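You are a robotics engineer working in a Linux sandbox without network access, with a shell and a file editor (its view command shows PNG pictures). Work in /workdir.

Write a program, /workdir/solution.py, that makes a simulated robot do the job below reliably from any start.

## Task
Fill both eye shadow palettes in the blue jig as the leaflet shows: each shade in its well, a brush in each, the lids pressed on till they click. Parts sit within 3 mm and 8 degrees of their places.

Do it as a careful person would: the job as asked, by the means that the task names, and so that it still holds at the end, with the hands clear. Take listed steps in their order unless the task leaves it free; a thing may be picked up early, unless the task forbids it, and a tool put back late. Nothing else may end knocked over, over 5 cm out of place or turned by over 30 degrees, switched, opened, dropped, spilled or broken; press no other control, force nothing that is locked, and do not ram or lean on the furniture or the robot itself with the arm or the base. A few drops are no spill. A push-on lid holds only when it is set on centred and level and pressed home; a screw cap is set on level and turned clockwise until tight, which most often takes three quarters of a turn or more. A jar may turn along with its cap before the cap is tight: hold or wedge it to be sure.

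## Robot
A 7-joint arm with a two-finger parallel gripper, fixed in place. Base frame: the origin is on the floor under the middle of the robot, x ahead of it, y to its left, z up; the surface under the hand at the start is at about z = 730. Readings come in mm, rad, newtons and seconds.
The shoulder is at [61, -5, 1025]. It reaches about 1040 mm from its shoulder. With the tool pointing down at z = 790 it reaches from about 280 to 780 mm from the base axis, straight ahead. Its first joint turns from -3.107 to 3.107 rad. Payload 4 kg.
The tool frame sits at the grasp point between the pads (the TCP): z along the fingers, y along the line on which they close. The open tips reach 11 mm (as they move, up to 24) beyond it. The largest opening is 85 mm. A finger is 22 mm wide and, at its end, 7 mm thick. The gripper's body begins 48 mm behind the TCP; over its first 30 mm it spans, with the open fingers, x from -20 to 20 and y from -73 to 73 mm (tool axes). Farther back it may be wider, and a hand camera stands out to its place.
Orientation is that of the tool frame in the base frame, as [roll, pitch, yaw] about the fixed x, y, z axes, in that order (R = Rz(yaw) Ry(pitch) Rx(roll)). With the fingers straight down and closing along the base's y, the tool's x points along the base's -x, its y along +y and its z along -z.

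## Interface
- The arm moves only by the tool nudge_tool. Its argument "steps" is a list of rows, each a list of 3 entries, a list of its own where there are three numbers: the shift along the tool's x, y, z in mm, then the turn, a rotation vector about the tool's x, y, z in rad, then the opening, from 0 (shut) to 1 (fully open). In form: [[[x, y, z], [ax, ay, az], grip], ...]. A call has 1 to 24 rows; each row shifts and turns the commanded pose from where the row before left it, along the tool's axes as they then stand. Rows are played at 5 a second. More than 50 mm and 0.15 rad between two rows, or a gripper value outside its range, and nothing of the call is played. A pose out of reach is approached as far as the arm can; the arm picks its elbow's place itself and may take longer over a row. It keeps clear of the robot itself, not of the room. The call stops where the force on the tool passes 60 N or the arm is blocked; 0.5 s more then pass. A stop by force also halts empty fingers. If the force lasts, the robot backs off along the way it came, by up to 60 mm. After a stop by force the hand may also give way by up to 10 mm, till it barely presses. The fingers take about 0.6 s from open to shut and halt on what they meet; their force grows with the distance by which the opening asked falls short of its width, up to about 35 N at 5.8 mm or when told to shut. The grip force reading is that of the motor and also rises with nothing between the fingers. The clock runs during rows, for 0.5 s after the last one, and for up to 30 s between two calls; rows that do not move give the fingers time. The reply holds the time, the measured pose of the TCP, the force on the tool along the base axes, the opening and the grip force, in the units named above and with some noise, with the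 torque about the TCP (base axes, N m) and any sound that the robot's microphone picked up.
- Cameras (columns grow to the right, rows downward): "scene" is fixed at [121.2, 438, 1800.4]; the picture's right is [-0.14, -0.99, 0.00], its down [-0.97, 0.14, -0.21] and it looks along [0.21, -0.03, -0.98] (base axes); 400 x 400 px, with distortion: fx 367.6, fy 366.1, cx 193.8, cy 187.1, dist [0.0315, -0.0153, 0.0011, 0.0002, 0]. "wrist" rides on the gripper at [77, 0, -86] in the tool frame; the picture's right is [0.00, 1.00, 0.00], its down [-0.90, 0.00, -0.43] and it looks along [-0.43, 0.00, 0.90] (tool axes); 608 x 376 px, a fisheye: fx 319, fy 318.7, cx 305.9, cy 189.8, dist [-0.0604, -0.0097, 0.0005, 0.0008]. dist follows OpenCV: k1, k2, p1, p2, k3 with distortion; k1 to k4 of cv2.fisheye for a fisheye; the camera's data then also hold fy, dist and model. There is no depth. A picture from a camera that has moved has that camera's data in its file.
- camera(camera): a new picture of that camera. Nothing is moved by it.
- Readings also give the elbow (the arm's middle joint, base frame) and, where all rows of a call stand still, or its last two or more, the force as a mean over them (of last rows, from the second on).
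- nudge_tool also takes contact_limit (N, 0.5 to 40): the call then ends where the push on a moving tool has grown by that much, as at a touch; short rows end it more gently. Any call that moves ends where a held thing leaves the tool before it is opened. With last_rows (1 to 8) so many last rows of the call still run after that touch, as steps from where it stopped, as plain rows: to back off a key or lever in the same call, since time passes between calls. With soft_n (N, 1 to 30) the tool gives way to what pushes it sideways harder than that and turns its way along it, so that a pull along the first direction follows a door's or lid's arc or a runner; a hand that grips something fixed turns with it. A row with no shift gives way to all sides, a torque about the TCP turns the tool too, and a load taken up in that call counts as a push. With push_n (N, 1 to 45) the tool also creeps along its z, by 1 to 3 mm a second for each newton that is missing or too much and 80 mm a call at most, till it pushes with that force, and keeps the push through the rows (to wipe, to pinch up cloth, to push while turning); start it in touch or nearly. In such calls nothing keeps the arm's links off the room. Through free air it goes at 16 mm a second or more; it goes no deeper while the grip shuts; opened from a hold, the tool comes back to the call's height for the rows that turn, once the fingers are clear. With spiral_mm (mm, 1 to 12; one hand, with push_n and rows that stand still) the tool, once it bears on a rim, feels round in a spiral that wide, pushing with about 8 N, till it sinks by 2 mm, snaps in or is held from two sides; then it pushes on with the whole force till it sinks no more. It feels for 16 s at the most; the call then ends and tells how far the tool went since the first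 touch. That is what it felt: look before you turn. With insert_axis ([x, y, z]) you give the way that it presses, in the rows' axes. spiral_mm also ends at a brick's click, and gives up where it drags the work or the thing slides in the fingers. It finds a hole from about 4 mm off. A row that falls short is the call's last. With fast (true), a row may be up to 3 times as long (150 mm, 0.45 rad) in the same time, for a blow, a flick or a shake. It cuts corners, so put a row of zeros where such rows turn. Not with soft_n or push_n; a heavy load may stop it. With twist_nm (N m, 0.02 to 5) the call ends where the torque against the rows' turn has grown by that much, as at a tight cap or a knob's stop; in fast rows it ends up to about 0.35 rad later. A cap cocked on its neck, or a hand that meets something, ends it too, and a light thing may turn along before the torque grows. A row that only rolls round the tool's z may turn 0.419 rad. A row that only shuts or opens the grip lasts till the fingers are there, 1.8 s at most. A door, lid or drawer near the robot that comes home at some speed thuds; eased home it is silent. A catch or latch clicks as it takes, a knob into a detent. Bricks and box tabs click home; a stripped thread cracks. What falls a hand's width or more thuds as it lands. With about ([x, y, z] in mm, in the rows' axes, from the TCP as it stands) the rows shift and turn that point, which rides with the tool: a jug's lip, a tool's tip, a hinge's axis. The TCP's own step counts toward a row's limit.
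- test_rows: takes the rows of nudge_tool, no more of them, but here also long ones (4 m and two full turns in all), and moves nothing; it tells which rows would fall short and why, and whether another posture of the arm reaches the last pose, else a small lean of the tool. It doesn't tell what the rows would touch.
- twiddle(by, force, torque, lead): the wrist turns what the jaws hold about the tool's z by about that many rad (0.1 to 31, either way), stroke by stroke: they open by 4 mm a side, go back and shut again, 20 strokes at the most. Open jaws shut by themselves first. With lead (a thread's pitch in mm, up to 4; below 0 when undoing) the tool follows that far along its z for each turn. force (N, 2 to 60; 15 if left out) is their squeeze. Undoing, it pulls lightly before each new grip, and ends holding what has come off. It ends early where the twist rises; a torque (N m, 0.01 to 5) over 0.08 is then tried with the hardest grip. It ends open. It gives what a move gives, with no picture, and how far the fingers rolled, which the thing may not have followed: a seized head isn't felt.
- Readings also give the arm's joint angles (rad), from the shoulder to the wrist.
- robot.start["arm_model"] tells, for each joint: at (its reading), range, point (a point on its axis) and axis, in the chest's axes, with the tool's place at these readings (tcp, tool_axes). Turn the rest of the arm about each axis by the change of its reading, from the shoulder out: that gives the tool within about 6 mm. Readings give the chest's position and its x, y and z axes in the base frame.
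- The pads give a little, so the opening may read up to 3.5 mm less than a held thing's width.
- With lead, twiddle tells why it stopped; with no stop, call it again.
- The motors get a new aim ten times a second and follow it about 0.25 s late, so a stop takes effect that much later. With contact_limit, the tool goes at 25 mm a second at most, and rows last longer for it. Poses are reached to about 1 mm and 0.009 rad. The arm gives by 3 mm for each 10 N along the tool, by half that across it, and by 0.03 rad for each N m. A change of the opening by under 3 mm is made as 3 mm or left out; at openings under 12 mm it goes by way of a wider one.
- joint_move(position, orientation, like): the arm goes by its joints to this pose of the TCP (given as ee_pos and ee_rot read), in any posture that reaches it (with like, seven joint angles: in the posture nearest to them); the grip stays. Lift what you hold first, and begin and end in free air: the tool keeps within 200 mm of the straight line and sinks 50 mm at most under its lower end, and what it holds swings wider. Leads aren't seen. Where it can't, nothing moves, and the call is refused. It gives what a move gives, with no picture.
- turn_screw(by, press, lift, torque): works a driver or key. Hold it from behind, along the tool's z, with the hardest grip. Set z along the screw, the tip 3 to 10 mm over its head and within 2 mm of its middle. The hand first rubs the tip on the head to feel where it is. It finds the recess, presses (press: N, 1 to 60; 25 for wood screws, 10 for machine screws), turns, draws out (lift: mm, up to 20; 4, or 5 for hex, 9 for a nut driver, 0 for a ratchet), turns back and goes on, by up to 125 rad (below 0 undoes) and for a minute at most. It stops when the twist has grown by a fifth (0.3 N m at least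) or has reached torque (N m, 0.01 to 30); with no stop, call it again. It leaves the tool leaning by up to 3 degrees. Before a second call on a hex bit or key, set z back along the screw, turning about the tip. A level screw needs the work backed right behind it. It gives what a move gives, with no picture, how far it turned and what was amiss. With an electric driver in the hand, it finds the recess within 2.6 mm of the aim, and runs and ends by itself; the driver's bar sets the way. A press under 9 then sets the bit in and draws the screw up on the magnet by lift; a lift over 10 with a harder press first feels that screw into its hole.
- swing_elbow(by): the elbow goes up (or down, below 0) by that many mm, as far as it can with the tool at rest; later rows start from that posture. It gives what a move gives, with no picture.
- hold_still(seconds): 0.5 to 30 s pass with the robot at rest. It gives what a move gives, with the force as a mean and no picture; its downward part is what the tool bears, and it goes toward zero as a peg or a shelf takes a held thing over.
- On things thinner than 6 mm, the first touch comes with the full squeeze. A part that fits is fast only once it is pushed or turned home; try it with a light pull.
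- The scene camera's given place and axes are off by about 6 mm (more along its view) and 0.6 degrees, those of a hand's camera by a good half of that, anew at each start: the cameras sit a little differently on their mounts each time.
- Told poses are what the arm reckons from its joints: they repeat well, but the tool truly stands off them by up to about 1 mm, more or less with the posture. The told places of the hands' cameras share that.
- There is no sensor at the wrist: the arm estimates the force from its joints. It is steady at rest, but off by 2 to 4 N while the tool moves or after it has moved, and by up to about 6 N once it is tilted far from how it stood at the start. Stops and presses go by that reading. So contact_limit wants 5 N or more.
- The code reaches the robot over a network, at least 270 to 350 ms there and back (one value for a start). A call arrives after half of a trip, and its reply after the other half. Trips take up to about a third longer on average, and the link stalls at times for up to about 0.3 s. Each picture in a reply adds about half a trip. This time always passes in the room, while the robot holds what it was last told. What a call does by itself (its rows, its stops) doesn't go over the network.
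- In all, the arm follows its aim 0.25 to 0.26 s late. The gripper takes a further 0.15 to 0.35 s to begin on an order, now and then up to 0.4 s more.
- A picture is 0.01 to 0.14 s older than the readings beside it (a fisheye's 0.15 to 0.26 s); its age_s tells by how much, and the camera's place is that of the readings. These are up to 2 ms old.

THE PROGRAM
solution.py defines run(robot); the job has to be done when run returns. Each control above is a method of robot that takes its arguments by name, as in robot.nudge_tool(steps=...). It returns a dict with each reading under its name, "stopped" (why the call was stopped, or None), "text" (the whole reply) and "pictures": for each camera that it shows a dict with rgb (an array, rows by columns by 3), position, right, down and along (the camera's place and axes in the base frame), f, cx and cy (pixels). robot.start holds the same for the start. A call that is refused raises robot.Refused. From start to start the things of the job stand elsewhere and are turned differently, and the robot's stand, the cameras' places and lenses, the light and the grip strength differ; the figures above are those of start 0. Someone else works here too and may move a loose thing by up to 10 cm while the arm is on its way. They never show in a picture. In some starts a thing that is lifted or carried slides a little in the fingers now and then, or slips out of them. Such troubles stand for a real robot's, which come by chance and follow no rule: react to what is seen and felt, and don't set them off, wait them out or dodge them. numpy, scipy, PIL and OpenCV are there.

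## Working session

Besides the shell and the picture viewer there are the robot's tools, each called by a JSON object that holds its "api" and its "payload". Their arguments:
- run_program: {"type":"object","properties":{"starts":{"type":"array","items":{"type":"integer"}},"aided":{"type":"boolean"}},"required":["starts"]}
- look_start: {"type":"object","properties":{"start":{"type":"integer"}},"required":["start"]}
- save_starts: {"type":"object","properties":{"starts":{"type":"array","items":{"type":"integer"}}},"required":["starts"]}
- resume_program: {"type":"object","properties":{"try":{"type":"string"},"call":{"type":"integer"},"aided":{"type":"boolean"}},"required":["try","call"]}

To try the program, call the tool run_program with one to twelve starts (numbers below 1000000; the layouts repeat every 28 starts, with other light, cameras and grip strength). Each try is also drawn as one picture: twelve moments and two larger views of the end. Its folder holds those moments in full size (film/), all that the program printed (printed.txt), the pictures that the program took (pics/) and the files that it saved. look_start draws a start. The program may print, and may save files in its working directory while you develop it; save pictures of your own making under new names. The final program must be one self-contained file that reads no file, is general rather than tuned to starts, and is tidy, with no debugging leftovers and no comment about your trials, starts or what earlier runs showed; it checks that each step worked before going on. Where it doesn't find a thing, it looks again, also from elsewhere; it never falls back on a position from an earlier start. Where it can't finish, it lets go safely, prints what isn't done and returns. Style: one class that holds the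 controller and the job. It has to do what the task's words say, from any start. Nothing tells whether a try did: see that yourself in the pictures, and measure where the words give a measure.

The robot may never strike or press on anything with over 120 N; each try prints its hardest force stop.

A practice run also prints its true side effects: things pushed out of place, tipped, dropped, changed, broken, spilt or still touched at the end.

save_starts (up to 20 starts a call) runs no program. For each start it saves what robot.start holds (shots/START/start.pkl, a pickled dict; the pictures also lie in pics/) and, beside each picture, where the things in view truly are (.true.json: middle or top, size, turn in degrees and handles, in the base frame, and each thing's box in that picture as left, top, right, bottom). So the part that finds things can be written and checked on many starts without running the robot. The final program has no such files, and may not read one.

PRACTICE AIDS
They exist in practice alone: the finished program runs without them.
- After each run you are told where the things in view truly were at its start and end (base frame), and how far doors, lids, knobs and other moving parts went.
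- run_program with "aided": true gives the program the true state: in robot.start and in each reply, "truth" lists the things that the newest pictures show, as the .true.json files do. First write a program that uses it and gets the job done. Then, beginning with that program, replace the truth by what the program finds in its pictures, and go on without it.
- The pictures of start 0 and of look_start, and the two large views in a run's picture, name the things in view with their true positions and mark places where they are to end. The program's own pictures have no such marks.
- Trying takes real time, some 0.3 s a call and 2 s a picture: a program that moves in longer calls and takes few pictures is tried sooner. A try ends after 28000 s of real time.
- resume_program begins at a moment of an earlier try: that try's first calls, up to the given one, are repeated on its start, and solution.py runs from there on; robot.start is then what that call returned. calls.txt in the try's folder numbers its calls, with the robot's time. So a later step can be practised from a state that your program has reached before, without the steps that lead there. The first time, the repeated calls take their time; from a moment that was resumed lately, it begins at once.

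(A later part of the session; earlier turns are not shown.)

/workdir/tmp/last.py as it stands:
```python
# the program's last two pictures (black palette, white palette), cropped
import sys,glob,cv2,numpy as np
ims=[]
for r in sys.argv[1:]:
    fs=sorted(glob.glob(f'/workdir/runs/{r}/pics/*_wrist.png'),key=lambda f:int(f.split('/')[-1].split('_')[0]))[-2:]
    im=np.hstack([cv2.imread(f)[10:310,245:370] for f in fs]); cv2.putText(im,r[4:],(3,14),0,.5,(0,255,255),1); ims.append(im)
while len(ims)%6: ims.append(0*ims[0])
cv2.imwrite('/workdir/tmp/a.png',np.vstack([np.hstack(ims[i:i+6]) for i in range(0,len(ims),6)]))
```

View /workdir/tmp/a.png

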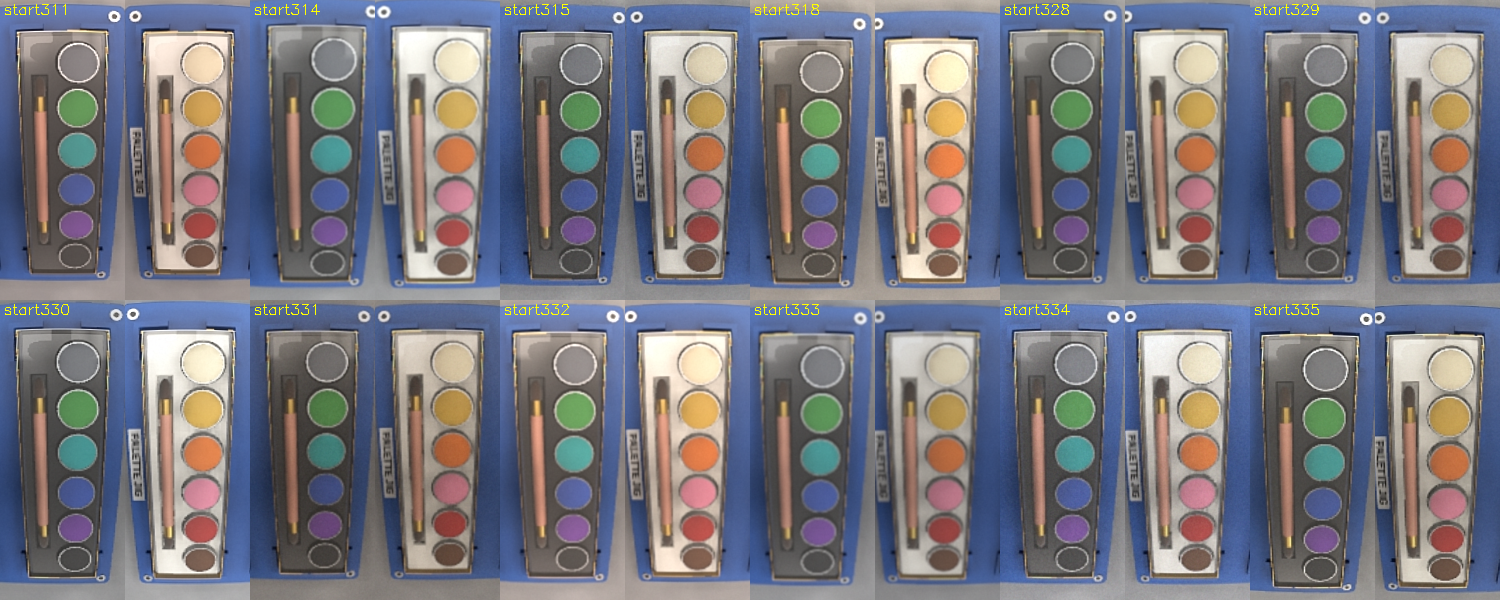

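{"api": "run_program", "payload": {"starts": [560,561,562,564,565,568,569,571,572,573,574,575], "aided": false}}

```text
start 560: the program ran to its end; ended at 725 s after 433 calls; force stops 0; side effects: none; picture: runs/035_start560/film.png
truly, at the start (base frame, mm): white palette case middle [121.0, 548.0, 735.0], turned -42.0 degrees; cream eye shadow middle [493.0, 299.0, 734.0], turned 163.0 degrees; gold eye shadow middle [533.0, 546.0, 734.0], turned -15.0 degrees; orange eye shadow middle [436.0, 285.0, 734.0], turned 40.0 degrees; pink eye shadow middle [431.0, 218.0, 734.0], turned 176.0 degrees; red eye shadow middle [552.0, 94.0, 734.0], turned 138.0 degrees; brown eye shadow middle [555.0, 188.0, 734.0], turned 127.0 degrees; double-ended brush middle [292.0, 330.0, 743.0], turned -50.0 degrees; black palette case middle [174.0, 624.0, 735.0], turned -44.0 degrees; grey eye shadow middle [555.0, 335.0, 734.0], turned -44.0 degrees; green eye shadow middle [781.0, 329.0, 734.0], turned 177.0 degrees; teal eye shadow middle [585.0, 481.0, 734.0], turned -103.0 degrees; blue eye shadow middle [628.0, 352.0, 734.0], turned -74.0 degrees; purple eye shadow middle [404.0, 647.0, 734.0], turned 103.0 degrees; black eye shadow middle [474.0, 613.0, 734.0], turned -159.0 degrees; double-ended brush middle [322.0, 355.0, 743.0], turned -50.0 degrees
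truly, at the end (base frame, mm): white palette case middle [379.0, 442.0, 741.0], turned -45.0 degrees; cream eye shadow middle [332.0, 501.0, 746.0], turned 164.0 degrees; gold eye shadow middle [354.0, 481.0, 746.0], turned -59.0 degrees; orange eye shadow middle [375.0, 460.0, 746.0], turned 39.0 degrees; pink eye shadow middle [396.0, 438.0, 746.0], turned 176.0 degrees; red eye shadow middle [418.0, 417.0, 746.0], turned 138.0 degrees; brown eye shadow middle [439.0, 396.0, 746.0], turned 127.0 degrees; double-ended brush middle [369.0, 431.0, 746.0], turned -45.0 degrees; black palette case middle [442.0, 506.0, 741.0], turned -45.0 degrees; grey eye shadow middle [396.0, 565.0, 746.0], turned -44.0 degrees; green eye shadow middle [417.0, 545.0, 746.0], turned -92.0 degrees; teal eye shadow middle [438.0, 523.0, 746.0], turned -148.0 degrees; blue eye shadow middle [460.0, 502.0, 746.0], turned -73.0 degrees; purple eye shadow middle [480.0, 481.0, 746.0], turned 162.0 degrees; black eye shadow middle [502.0, 459.0, 746.0], turned 142.0 degrees; double-ended brush middle [432.0, 496.0, 746.0], turned -45.0 degrees
Both palettes are filled and shut.

start 561: the program ran to its end; ended at 703 s after 416 calls; force stops 0; side effects: none; picture: runs/035_start561/film.png
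truly, at the start (base frame, mm): white palette case middle [147.0, 417.0, 735.0], turned -37.0 degrees; cream eye shadow middle [472.0, 126.0, 734.0], turned 177.0 degrees; gold eye shadow middle [569.0, 39.0, 734.0], turned -91.0 degrees; orange eye shadow middle [626.0, 0.0, 734.0], turned 170.0 degrees; pink eye shadow middle [598.0, 430.0, 734.0], turned -130.0 degrees; red eye shadow middle [523.0, 196.0, 734.0], turned 11.0 degrees; brown eye shadow middle [554.0, 282.0, 734.0], turned -33.0 degrees; double-ended brush middle [273.0, 281.0, 743.0], turned -53.0 degrees; black palette case middle [192.0, 517.0, 735.0], turned -54.0 degrees; grey eye shadow middle [641.0, 346.0, 734.0], turned -60.0 degrees; green eye shadow middle [687.0, 185.0, 734.0], turned 143.0 degrees; teal eye shadow middle [699.0, 392.0, 734.0], turned -80.0 degrees; blue eye shadow middle [589.0, 96.0, 734.0], turned 159.0 degrees; purple eye shadow middle [409.0, 229.0, 734.0], turned 35.0 degrees; black eye shadow middle [397.0, 170.0, 734.0], turned 144.0 degrees; double-ended brush middle [304.0, 305.0, 743.0], turned -53.0 degrees
truly, at the end (base frame, mm): white palette case middle [379.0, 371.0, 741.0], turned -45.0 degrees; cream eye shadow middle [333.0, 431.0, 746.0], turned 177.0 degrees; gold eye shadow middle [354.0, 410.0, 746.0], turned -91.0 degrees; orange eye shadow middle [375.0, 389.0, 746.0], turned 170.0 degrees; pink eye shadow middle [397.0, 367.0, 746.0], turned 109.0 degrees; red eye shadow middle [418.0, 346.0, 746.0], turned 11.0 degrees; brown eye shadow middle [439.0, 325.0, 746.0], turned -33.0 degrees; double-ended brush middle [431.0, 425.0, 746.0], turned -45.0 degrees; black palette case middle [442.0, 436.0, 741.0], turned -45.0 degrees; grey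 eye shadow middle [395.0, 495.0, 746.0], turned -60.0 degrees; green eye shadow middle [416.0, 474.0, 746.0], turned 143.0 degrees; teal eye shadow middle [438.0, 453.0, 746.0], turned -125.0 degrees; blue eye shadow middle [460.0, 432.0, 746.0], turned 160.0 degrees; purple eye shadow middle [480.0, 410.0, 746.0], turned 35.0 degrees; black eye shadow middle [502.0, 389.0, 746.0], turned 144.0 degrees; double-ended brush middle [369.0, 360.0, 746.0], turned -45.0 degrees
Both palettes are filled and shut.

start 562: the program ran to its end; ended at 736 s after 431 calls; force stops 0; side effects: none; picture: runs/035_start562/film.png
truly, at the start (base frame, mm): white palette case middle [37.0, 546.0, 735.0], turned -38.0 degrees; cream eye shadow middle [256.0, 319.0, 734.0], turned -79.0 degrees; gold eye shadow middle [434.0, 407.0, 734.0], turned 13.0 degrees; orange eye shadow middle [373.0, 325.0, 734.0], turned -132.0 degrees; pink eye shadow middle [165.0, 359.0, 734.0], turned -48.0 degrees; red eye shadow middle [452.0, 600.0, 734.0], turned 142.0 degrees; brown eye shadow middle [588.0, 326.0, 734.0], turned -21.0 degrees; double-ended brush middle [185.0, 401.0, 743.0], turned -45.0 degrees; black palette case middle [55.0, 670.0, 735.0], turned -49.0 degrees; grey eye shadow middle [367.0, 244.0, 734.0], turned -86.0 degrees; green eye shadow middle [414.0, 292.0, 734.0], turned 42.0 degrees; teal eye shadow middle [576.0, 429.0, 734.0], turned -37.0 degrees; blue eye shadow middle [592.0, 192.0, 734.0], turned -148.0 degrees; purple eye shadow middle [450.0, 154.0, 734.0], turned 16.0 degrees; black eye shadow middle [520.0, 395.0, 734.0], turned -98.0 degrees; double-ended brush middle [213.0, 429.0, 743.0], turned -45.0 degrees
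truly, at the end (base frame, mm): white palette case middle [273.0, 477.0, 741.0], turned -45.0 degrees; cream eye shadow middle [227.0, 537.0, 746.0], turned -79.0 degrees; gold eye shadow middle [248.0, 516.0, 746.0], turned 13.0 degrees; orange eye shadow middle [269.0, 495.0, 746.0], turned -132.0 degrees; pink eye shadow middle [290.0, 474.0, 746.0], turned -51.0 degrees; red eye shadow middle [312.0, 452.0, 746.0], turned 70.0 degrees; brown eye shadow middle [333.0, 431.0, 746.0], turned -21.0 degrees; double-ended brush middle [326.0, 530.0, 746.0], turned -46.0 degrees; black palette case middle [336.0, 542.0, 741.0], turned -45.0 degrees; grey eye shadow middle [289.0, 601.0, 746.0], turned -86.0 degrees; green eye shadow middle [311.0, 580.0, 746.0], turned 42.0 degrees; teal eye shadow middle [332.0, 559.0, 746.0], turned -37.0 degrees; blue eye shadow middle [353.0, 538.0, 746.0], turned -148.0 degrees; purple eye shadow middle [375.0, 516.0, 746.0], turned 16.0 degrees; black eye shadow middle [396.0, 495.0, 746.0], turned -98.0 degrees; double-ended brush middle [262.0, 467.0, 746.0], turned -45.0 degrees
Both palettes are filled and shut.

start 564: the program ran to its end; ended at 724 s after 439 calls; force stops 0; side effects: none; picture: runs/035_start564/film.png
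truly, at the start (base frame, mm): white palette case middle [74.0, 499.0, 735.0], turned 122.0 degrees; cream eye shadow middle [703.0, 43.0, 734.0], turned 108.0 degrees; gold eye shadow middle [413.0, 144.0, 734.0], turned -25.0 degrees; orange eye shadow middle [406.0, 232.0, 734.0], turned -10.0 degrees; pink eye shadow middle [503.0, 238.0, 734.0], turned -63.0 degrees; red eye shadow middle [554.0, 190.0, 734.0], turned 89.0 degrees; brown eye shadow middle [586.0, 234.0, 734.0], turned 94.0 degrees; double-ended brush middle [282.0, 259.0, 743.0], turned -40.0 degrees; black palette case middle [189.0, 521.0, 735.0], turned -46.0 degrees; grey eye shadow middle [525.0, 85.0, 734.0], turned 5.0 degrees; green eye shadow middle [692.0, 351.0, 734.0], turned -126.0 degrees; teal eye shadow middle [624.0, 374.0, 734.0], turned -135.0 degrees; blue eye shadow middle [762.0, 349.0, 734.0], turned 160.0 degrees; purple eye shadow middle [492.0, 164.0, 734.0], turned -76.0 degrees; black eye shadow middle [620.0, 147.0, 734.0], turned -3.0 degrees; double-ended brush middle [308.0, 290.0, 743.0], turned -40.0 degrees
truly, at the end (base frame, mm): white palette case middle [379.0, 371.0, 741.0], turned -45.0 degrees; cream eye shadow middle [333.0, 431.0, 746.0], turned 93.0 degrees; gold eye shadow middle [354.0, 409.0, 746.0], turned -26.0 degrees; orange eye shadow middle [375.0, 388.0, 746.0], turned -10.0 degrees; pink eye shadow middle [396.0, 367.0, 746.0], turned -63.0 degrees; red eye shadow middle [417.0, 346.0, 746.0], turned 88.0 degrees; brown eye shadow middle [439.0, 325.0, 746.0], turned 94.0 degrees; double-ended brush middle [432.0, 424.0, 746.0], turned -45.0 degrees; black palette case middle [443.0, 435.0, 741.0], turned -45.0 degrees; grey eye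 shadow middle [396.0, 495.0, 746.0], turned 4.0 degrees; green eye shadow middle [418.0, 474.0, 746.0], turned -142.0 degrees; teal eye shadow middle [439.0, 452.0, 746.0], turned -135.0 degrees; blue eye shadow middle [460.0, 431.0, 746.0], turned -47.0 degrees; purple eye shadow middle [481.0, 410.0, 746.0], turned -75.0 degrees; black eye shadow middle [503.0, 389.0, 746.0], turned -3.0 degrees; double-ended brush middle [368.0, 361.0, 746.0], turned -46.0 degrees
The blue pan: a move was stopped (stopped in row 13: the held thing left the tool; the commanded pose is now the measured one).
Both palettes are filled and shut.

start 565: the program ran to its end; ended at 863 s after 512 calls; force stops 0; side effects: none; picture: runs/035_start565/film.png
truly, at the start (base frame, mm): white palette case middle [78.0, 578.0, 735.0], turned -35.0 degrees; cream eye shadow middle [539.0, 405.0, 734.0], turned -82.0 degrees; gold eye shadow middle [570.0, 329.0, 734.0], turned -89.0 degrees; orange eye shadow middle [613.0, 464.0, 734.0], turned 33.0 degrees; pink eye shadow middle [503.0, 244.0, 734.0], turned -122.0 degrees; red eye shadow middle [470.0, 612.0, 734.0], turned -116.0 degrees; brown eye shadow middle [626.0, 245.0, 734.0], turned -130.0 degrees; double-ended brush middle [211.0, 401.0, 743.0], turned -40.0 degrees; black palette case middle [137.0, 644.0, 735.0], turned -45.0 degrees; grey eye shadow middle [470.0, 383.0, 734.0], turned 173.0 degrees; green eye shadow middle [590.0, 113.0, 734.0], turned 86.0 degrees; teal eye shadow middle [346.0, 345.0, 734.0], turned 45.0 degrees; blue eye shadow middle [536.0, 152.0, 734.0], turned 62.0 degrees; purple eye shadow middle [424.0, 335.0, 734.0], turned -4.0 degrees; black eye shadow middle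 [707.0, 275.0, 734.0], turned 48.0 degrees; double-ended brush middle [237.0, 431.0, 743.0], turned -40.0 degrees
truly, at the end (base frame, mm): white palette case middle [343.0, 478.0, 741.0], turned -45.0 degrees; cream eye shadow middle [297.0, 537.0, 746.0], turned -82.0 degrees; gold eye shadow middle [318.0, 517.0, 746.0], turned -89.0 degrees; orange eye shadow middle [340.0, 495.0, 746.0], turned 3.0 degrees; pink eye shadow middle [361.0, 474.0, 746.0], turned -123.0 degrees; red eye shadow middle [382.0, 452.0, 746.0], turned 169.0 degrees; brown eye shadow middle [403.0, 432.0, 746.0], turned -129.0 degrees; double-ended brush middle [397.0, 531.0, 746.0], turned -45.0 degrees; black palette case middle [407.0, 541.0, 741.0], turned -45.0 degrees; grey eye shadow middle [361.0, 601.0, 746.0], turned 173.0 degrees; green eye shadow middle [382.0, 579.0, 746.0], turned 87.0 degrees; teal eye shadow middle [403.0, 558.0, 746.0], turned 45.0 degrees; blue eye shadow middle [424.0, 537.0, 746.0], turned 62.0 degrees; purple eye shadow middle [446.0, 516.0, 746.0], turned -4.0 degrees; black eye shadow middle [467.0, 495.0, 746.0], turned 48.0 degrees; double-ended brush middle [332.0, 468.0, 746.0], turned -45.0 degrees
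The white case: it does not sit in its place.
The lid of the black case: it is not in the fingers.
Both palettes are filled and shut.

start 568: the program ran to its end; ended at 885 s after 486 calls; force stops 0; side effects: none; picture: runs/035_start568/film.png
truly, at the start (base frame, mm): white palette case middle [138.0, 519.0, 735.0], turned -43.0 degrees; cream eye shadow middle [543.0, 573.0, 734.0], turned -60.0 degrees; gold eye shadow middle [487.0, 139.0, 734.0], turned -134.0 degrees; orange eye shadow middle [686.0, 29.0, 734.0], turned -163.0 degrees; pink eye shadow middle [553.0, 187.0, 734.0], turned 149.0 degrees; red eye shadow middle [314.0, 261.0, 734.0], turned -166.0 degrees; brown eye shadow middle [578.0, 495.0, 734.0], turned 27.0 degrees; double-ended brush middle [317.0, 336.0, 743.0], turned -46.0 degrees; black palette case middle [216.0, 569.0, 735.0], turned -45.0 degrees; grey eye shadow middle [690.0, 340.0, 734.0], turned -56.0 degrees; green eye shadow middle [624.0, 183.0, 734.0], turned -62.0 degrees; teal eye shadow middle [459.0, 249.0, 734.0], turned -69.0 degrees; blue eye shadow middle [590.0, 144.0, 734.0], turned 167.0 degrees; purple eye shadow middle [536.0, 257.0, 734.0], turned 122.0 degrees; black eye shadow middle [815.0, 194.0, 734.0], turned -135.0 degrees; double-ended brush middle [346.0, 364.0, 743.0], turned -46.0 degrees
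truly, at the end (base frame, mm): white palette case middle [414.0, 407.0, 741.0], turned -45.0 degrees; cream eye shadow middle [368.0, 466.0, 746.0], turned -180.0 degrees; gold eye shadow middle [389.0, 445.0, 746.0], turned -134.0 degrees; orange eye shadow middle [410.0, 424.0, 746.0], turned -163.0 degrees; pink eye shadow middle [431.0, 403.0, 746.0], turned 146.0 degrees; red eye shadow middle [453.0, 381.0, 746.0], turned -166.0 degrees; brown eye shadow middle [474.0, 360.0, 746.0], turned -18.0 degrees; double-ended brush middle [467.0, 460.0, 746.0], turned -45.0 degrees; black palette case middle [478.0, 471.0, 741.0], turned -45.0 degrees; grey eye shadow middle [432.0, 530.0, 746.0], turned -56.0 degrees; green eye shadow middle [453.0, 509.0, 746.0], turned -62.0 degrees; teal eye shadow middle [474.0, 488.0, 746.0], turned -69.0 degrees; blue eye shadow middle [495.0, 467.0, 746.0], turned 167.0 degrees; purple eye shadow middle [516.0, 445.0, 746.0], turned 123.0 degrees; black eye shadow middle [538.0, 425.0, 746.0], turned -30.0 degrees; double-ended brush middle [403.0, 396.0, 746.0], turned -45.0 degrees
The white case: a move was stopped (stopped in row 4: the held thing left the tool; the commanded pose is now the measured one).
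The lid of the black case: a move was stopped (stopped in row 4: the held thing left the tool; the commanded pose is now the measured one).
The lid of the black case: it is not in the fingers.
Both palettes are filled and shut.

start 569: the program ran to its end; ended at 885 s after 509 calls; force stops 0; side effects: none; picture: runs/035_start569/film.png
truly, at the start (base frame, mm): white palette case middle [26.0, 627.0, 735.0], turned -38.0 degrees; cream eye shadow middle [456.0, 169.0, 734.0], turned 107.0 degrees; gold eye shadow middle [503.0, 564.0, 734.0], turned 34.0 degrees; orange eye shadow middle [464.0, 368.0, 734.0], turned 67.0 degrees; pink eye shadow middle [680.0, 351.0, 734.0], turned -95.0 degrees; red eye shadow middle [360.0, 363.0, 734.0], turned -47.0 degrees; brown eye shadow middle [650.0, 250.0, 734.0], turned 35.0 degrees; double-ended brush middle [191.0, 424.0, 743.0], turned -53.0 degrees; black palette case middle [92.0, 691.0, 735.0], turned -44.0 degrees; grey eye shadow middle [415.0, 269.0, 734.0], turned 44.0 degrees; green eye shadow middle [264.0, 342.0, 734.0], turned -174.0 degrees; teal eye shadow middle [563.0, 167.0, 734.0], turned 6.0 degrees; blue eye shadow middle [492.0, 433.0, 734.0], turned 11.0 degrees; purple eye shadow middle [559.0, 617.0, 734.0], turned -4.0 degrees; black eye shadow middle [488.0, 291.0, 734.0], turned 53.0 degrees; double-ended brush middle [223.0, 448.0, 743.0], turned -53.0 degrees
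truly, at the end (base frame, mm): white palette case middle [308.0, 513.0, 741.0], turned -45.0 degrees; cream eye shadow middle [262.0, 573.0, 746.0], turned 107.0 degrees; gold eye shadow middle [282.0, 552.0, 746.0], turned 144.0 degrees; orange eye shadow middle [304.0, 531.0, 746.0], turned 69.0 degrees; pink eye shadow middle [325.0, 509.0, 746.0], turned -95.0 degrees; red eye shadow middle [346.0, 488.0, 746.0], turned -47.0 degrees; brown eye shadow middle [367.0, 467.0, 746.0], turned 35.0 degrees; double-ended brush middle [361.0, 565.0, 746.0], turned -45.0 degrees; black palette case middle [372.0, 576.0, 741.0], turned -45.0 degrees; grey eye shadow middle [325.0, 636.0, 746.0], turned 54.0 degrees; green eye shadow middle [346.0, 614.0, 746.0], turned -176.0 degrees; teal eye shadow middle [368.0, 593.0, 746.0], turned 4.0 degrees; blue eye shadow middle [389.0, 572.0, 746.0], turned 8.0 degrees; purple eye shadow middle [410.0, 551.0, 746.0], turned 49.0 degrees; black eye shadow middle [432.0, 530.0, 746.0], turned 53.0 degrees; double-ended brush middle [297.0, 503.0, 746.0], turned -45.0 degrees
The white case: a move was stopped (stopped in row 5: the held thing left the tool; the commanded pose is now the measured one).
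The purple pan: a move was stopped (stopped in row 11: the held thing left the tool; the commanded pose is now the measured one).
The gold pan: it is not in the fingers.
The gold pan: a move was stopped (stopped in row 5: the held thing left the tool; the commanded pose is now the measured one).
Both palettes are filled and shut.

start 571: the program ran to its end; ended at 682 s after 410 calls; force stops 0; side effects: none; picture: runs/035_start571/film.png
truly, at the start (base frame, mm): white palette case middle [22.0, 568.0, 735.0], turned -46.0 degrees; cream eye shadow middle [651.0, 360.0, 734.0], turned -131.0 degrees; gold eye shadow middle [433.0, 289.0, 734.0], turned 29.0 degrees; orange eye shadow middle [550.0, 515.0, 734.0], turned 99.0 degrees; pink eye shadow middle [476.0, 332.0, 734.0], turned 28.0 degrees; red eye shadow middle [529.0, 181.0, 734.0], turned 127.0 degrees; brown eye shadow middle [674.0, 162.0, 734.0], turned 83.0 degrees; double-ended brush middle [200.0, 336.0, 743.0], turned -44.0 degrees; black palette case middle [119.0, 578.0, 735.0], turned -44.0 degrees; grey eye shadow middle [420.0, 153.0, 734.0], turned -154.0 degrees; green eye shadow middle [488.0, 504.0, 734.0], turned 64.0 degrees; teal eye shadow middle [612.0, 100.0, 734.0], turned -151.0 degrees; blue eye shadow middle [506.0, 384.0, 734.0], turned -150.0 degrees; purple eye shadow middle [579.0, 343.0, 734.0], turned -57.0 degrees; black eye shadow middle [654.0, 264.0, 734.0], turned 57.0 degrees; double-ended brush middle [228.0, 364.0, 743.0], turned -44.0 degrees
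truly, at the end (base frame, mm): white palette case middle [308.0, 443.0, 741.0], turned -45.0 degrees; cream eye shadow middle [261.0, 502.0, 746.0], turned -130.0 degrees; gold eye shadow middle [282.0, 481.0, 746.0], turned 29.0 degrees; orange eye shadow middle [303.0, 460.0, 746.0], turned -20.0 degrees; pink eye shadow middle [325.0, 438.0, 746.0], turned 29.0 degrees; red eye shadow middle [346.0, 417.0, 746.0], turned 127.0 degrees; brown eye shadow middle [367.0, 396.0, 746.0], turned 98.0 degrees; double-ended brush middle [361.0, 495.0, 746.0], turned -45.0 degrees; black palette case middle [371.0, 506.0, 741.0], turned -45.0 degrees; grey eye shadow middle [325.0, 566.0, 746.0], turned -154.0 degrees; green eye shadow middle [345.0, 545.0, 746.0], turned 64.0 degrees; teal eye shadow middle [367.0, 524.0, 746.0], turned -165.0 degrees; blue eye shadow middle [389.0, 503.0, 746.0], turned -150.0 degrees; purple eye shadow middle [410.0, 481.0, 746.0], turned -57.0 degrees; black eye shadow middle [431.0, 460.0, 746.0], turned 57.0 degrees; double-ended brush middle [298.0, 432.0, 746.0], turned -45.0 degrees
Both palettes are filled and shut.

start 572: the program ran to its end; ended at 689 s after 417 calls; force stops 0; side effects: none; picture: runs/035_start572/film.png
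truly, at the start (base frame, mm): white palette case middle [191.0, 382.0, 735.0], turned 152.0 degrees; cream eye shadow middle [668.0, 380.0, 734.0], turned 79.0 degrees; gold eye shadow middle [559.0, -38.0, 734.0], turned -146.0 degrees; orange eye shadow middle [773.0, 52.0, 734.0], turned 46.0 degrees; pink eye shadow middle [707.0, 130.0, 734.0], turned 21.0 degrees; red eye shadow middle [551.0, 256.0, 734.0], turned -139.0 degrees; brown eye shadow middle [580.0, 186.0, 734.0], turned -115.0 degrees; double-ended brush middle [322.0, 222.0, 743.0], turned -38.0 degrees; black palette case middle [199.0, 531.0, 735.0], turned -45.0 degrees; grey eye shadow middle [637.0, 307.0, 734.0], turned -90.0 degrees; green eye shadow middle [579.0, 45.0, 734.0], turned 68.0 degrees; teal eye shadow middle [522.0, 216.0, 734.0], turned 172.0 degrees; blue eye shadow middle [676.0, 16.0, 734.0], turned -53.0 degrees; purple eye shadow middle [682.0, 256.0, 734.0], turned 121.0 degrees; black eye shadow middle [391.0, 151.0, 734.0], turned -108.0 degrees; double-ended brush middle [347.0, 254.0, 743.0], turned -38.0 degrees
truly, at the end (base frame, mm): white palette case middle [414.0, 336.0, 741.0], turned -45.0 degrees; cream eye shadow middle [367.0, 396.0, 746.0], turned -25.0 degrees; gold eye shadow middle [389.0, 375.0, 746.0], turned -146.0 degrees; orange eye shadow middle [410.0, 354.0, 746.0], turned 60.0 degrees; pink eye shadow middle [431.0, 332.0, 746.0], turned 20.0 degrees; red eye shadow middle [452.0, 311.0, 746.0], turned -139.0 degrees; brown eye shadow middle [473.0, 290.0, 746.0], turned -115.0 degrees; double-ended brush middle [467.0, 389.0, 746.0], turned -45.0 degrees; black palette case middle [478.0, 400.0, 741.0], turned -45.0 degrees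; grey eye shadow middle [432.0, 460.0, 746.0], turned -90.0 degrees; green eye shadow middle [452.0, 438.0, 746.0], turned 69.0 degrees; teal eye shadow middle [474.0, 417.0, 746.0], turned 172.0 degrees; blue eye shadow middle [495.0, 396.0, 746.0], turned -52.0 degrees; purple eye shadow middle [516.0, 374.0, 746.0], turned 123.0 degrees; black eye shadow middle [537.0, 353.0, 746.0], turned -108.0 degrees; double-ended brush middle [403.0, 325.0, 746.0], turned -45.0 degrees
Both palettes are filled and shut.

start 573: the program ran to its end; ended at 737 s after 427 calls; force stops 0; side effects: none; picture: runs/035_start573/film.png
truly, at the start (base frame, mm): white palette case middle [100.0, 414.0, 735.0], turned -56.0 degrees; cream eye shadow middle [701.0, 91.0, 734.0], turned 36.0 degrees; gold eye shadow middle [307.0, 158.0, 734.0], turned -8.0 degrees; orange eye shadow middle [569.0, 139.0, 734.0], turned -142.0 degrees; pink eye shadow middle [551.0, -79.0, 734.0], turned 25.0 degrees; red eye shadow middle [532.0, 244.0, 734.0], turned -112.0 degrees; brown eye shadow middle [484.0, 6.0, 734.0], turned 141.0 degrees; double-ended brush middle [247.0, 248.0, 743.0], turned -31.0 degrees; black palette case middle [158.0, 488.0, 735.0], turned -43.0 degrees; grey eye shadow middle [568.0, 354.0, 734.0], turned 134.0 degrees; green eye shadow middle [574.0, 203.0, 734.0], turned 174.0 degrees; teal eye shadow middle [824.0, 231.0, 734.0], turned 40.0 degrees; blue eye shadow middle [613.0, 85.0, 734.0], turned -65.0 degrees; purple eye shadow middle [401.0, 152.0, 734.0], turned -179.0 degrees; black eye shadow middle [393.0, 69.0, 734.0], turned -43.0 degrees; double-ended brush middle [268.0, 283.0, 743.0], turned -31.0 degrees
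truly, at the end (base frame, mm): white palette case middle [379.0, 301.0, 741.0], turned -45.0 degrees; cream eye shadow middle [332.0, 360.0, 746.0], turned 38.0 degrees; gold eye shadow middle [354.0, 339.0, 746.0], turned -8.0 degrees; orange eye shadow middle [374.0, 319.0, 746.0], turned -143.0 degrees; pink eye shadow middle [396.0, 297.0, 746.0], turned 25.0 degrees; red eye shadow middle [417.0, 275.0, 746.0], turned -112.0 degrees; brown eye shadow middle [439.0, 255.0, 746.0], turned 142.0 degrees; double-ended brush middle [432.0, 354.0, 746.0], turned -45.0 degrees; black palette case middle [442.0, 365.0, 741.0], turned -45.0 degrees; grey eye shadow middle [395.0, 424.0, 746.0], turned 89.0 degrees; green eye shadow middle [417.0, 403.0, 746.0], turned 174.0 degrees; teal eye shadow middle [438.0, 382.0, 746.0], turned 128.0 degrees; blue eye shadow middle [460.0, 360.0, 746.0], turned -66.0 degrees; purple eye shadow middle [481.0, 339.0, 746.0], turned -179.0 degrees; black eye shadow middle [502.0, 318.0, 746.0], turned -42.0 degrees; double-ended brush middle [368.0, 291.0, 746.0], turned -45.0 degrees
Both palettes are filled and shut.

start 574: the program ran to its end; ended at 817 s after 483 calls; force stops 0; side effects: none; picture: runs/035_start574/film.png
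truly, at the start (base frame, mm): white palette case middle [99.0, 486.0, 735.0], turned -51.0 degrees; cream eye shadow middle [498.0, 253.0, 734.0], turned -119.0 degrees; gold eye shadow middle [523.0, 110.0, 734.0], turned -47.0 degrees; orange eye shadow middle [526.0, 176.0, 734.0], turned 1.0 degrees; pink eye shadow middle [598.0, 32.0, 734.0], turned 21.0 degrees; red eye shadow middle [414.0, 191.0, 734.0], turned 111.0 degrees; brown eye shadow middle [452.0, 97.0, 734.0], turned -45.0 degrees; double-ended brush middle [261.0, 292.0, 743.0], turned -28.0 degrees; black palette case middle [180.0, 534.0, 735.0], turned -45.0 degrees; grey eye shadow middle [384.0, 237.0, 734.0], turned -87.0 degrees; green eye shadow middle [804.0, 181.0, 734.0], turned 122.0 degrees; teal eye shadow middle [634.0, 160.0, 734.0], turned 142.0 degrees; blue eye shadow middle [602.0, 411.0, 734.0], turned 72.0 degrees; purple eye shadow middle [496.0, 505.0, 734.0], turned -170.0 degrees; black eye shadow middle [362.0, 154.0, 734.0], turned 116.0 degrees; double-ended brush middle [279.0, 327.0, 743.0], turned -28.0 degrees
truly, at the end (base frame, mm): white palette case middle [379.0, 372.0, 741.0], turned -45.0 degrees; cream eye shadow middle [332.0, 431.0, 746.0], turned -154.0 degrees; gold eye shadow middle [354.0, 410.0, 746.0], turned -47.0 degrees; orange eye shadow middle [375.0, 389.0, 746.0], turned 1.0 degrees; pink eye shadow middle [396.0, 368.0, 746.0], turned 21.0 degrees; red eye shadow middle [418.0, 347.0, 746.0], turned 111.0 degrees; brown eye shadow middle [439.0, 325.0, 746.0], turned -45.0 degrees; double-ended brush middle [431.0, 425.0, 746.0], turned -45.0 degrees; black palette case middle [442.0, 436.0, 741.0], turned -45.0 degrees; grey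 eye shadow middle [395.0, 495.0, 746.0], turned -88.0 degrees; green eye shadow middle [417.0, 474.0, 746.0], turned 92.0 degrees; teal eye shadow middle [438.0, 452.0, 746.0], turned 143.0 degrees; blue eye shadow middle [459.0, 432.0, 746.0], turned 139.0 degrees; purple eye shadow middle [481.0, 411.0, 746.0], turned -171.0 degrees; black eye shadow middle [502.0, 390.0, 746.0], turned 116.0 degrees; double-ended brush middle [368.0, 360.0, 746.0], turned -45.0 degrees
The blue pan: a move was stopped (stopped in row 4: the held thing left the tool; the commanded pose is now the measured one).
The cream pan: a move was stopped (stopped in row 6: the held thing left the tool; the commanded pose is now the measured one).
Both palettes are filled and shut.

start 575: the program ran to its end; ended at 725 s after 430 calls; force stops 0; side effects: none; picture: runs/035_start575/film.png
truly, at the start (base frame, mm): white palette case middle [184.0, 511.0, 735.0], turned -45.0 degrees; cream eye shadow middle [634.0, 186.0, 734.0], turned 50.0 degrees; gold eye shadow middle [880.0, 351.0, 734.0], turned 146.0 degrees; orange eye shadow middle [472.0, 205.0, 734.0], turned 29.0 degrees; pink eye shadow middle [551.0, 188.0, 734.0], turned 63.0 degrees; red eye shadow middle [692.0, 475.0, 734.0], turned -98.0 degrees; brown eye shadow middle [812.0, 235.0, 734.0], turned -60.0 degrees; double-ended brush middle [412.0, 310.0, 743.0], turned -44.0 degrees; black palette case middle [250.0, 567.0, 735.0], turned -37.0 degrees; grey eye shadow middle [571.0, 87.0, 734.0], turned 91.0 degrees; green eye shadow middle [722.0, 232.0, 734.0], turned 73.0 degrees; teal eye shadow middle [601.0, 146.0, 734.0], turned 97.0 degrees; blue eye shadow middle [614.0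, 246.0, 734.0], turned 36.0 degrees; purple eye shadow middle [761.0, 34.0, 734.0], turned -56.0 degrees; black eye shadow middle [749.0, 286.0, 734.0], turned 164.0 degrees; double-ended brush middle [439.0, 339.0, 743.0], turned -44.0 degrees
truly, at the end (base frame, mm): white palette case middle [485.0, 407.0, 741.0], turned -45.0 degrees; cream eye shadow middle [439.0, 466.0, 746.0], turned 51.0 degrees; gold eye shadow middle [459.0, 445.0, 746.0], turned -109.0 degrees; orange eye shadow middle [482.0, 424.0, 746.0], turned 29.0 degrees; pink eye shadow middle [503.0, 403.0, 746.0], turned 63.0 degrees; red eye shadow middle [524.0, 381.0, 746.0], turned -38.0 degrees; brown eye shadow middle [545.0, 360.0, 746.0], turned 31.0 degrees; double-ended brush middle [538.0, 460.0, 746.0], turned -45.0 degrees; black palette case middle [548.0, 471.0, 741.0], turned -45.0 degrees; grey eye shadow middle [502.0, 531.0, 746.0], turned 91.0 degrees; green eye shadow middle [523.0, 509.0, 746.0], turned 73.0 degrees; teal eye shadow middle [545.0, 488.0, 746.0], turned 97.0 degrees; blue eye shadow middle [566.0, 467.0, 746.0], turned 36.0 degrees; purple eye shadow middle [587.0, 445.0, 746.0], turned -56.0 degrees; black eye shadow middle [608.0, 425.0, 746.0], turned 134.0 degrees; double-ended brush middle [475.0, 396.0, 746.0], turned -45.0 degrees
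Both palettes are filled and shut.
```

```bash
cd /workdir; python3 tmp/last.py $(ls runs | grep ^035); python3 -c "
print([(n,n%28) for n in (70016,70017,70018,70019,280005,280008,280009,280014,840021,840024,840025,840004)])"
```

```text
[(70016, 16), (70017, 17), (70018, 18), (70019, 19), (280005, 5), (280008, 8), (280009, 9), (280014, 14), (840021, 21), (840024, 24), (840025, 25), (840004, 4)]
```

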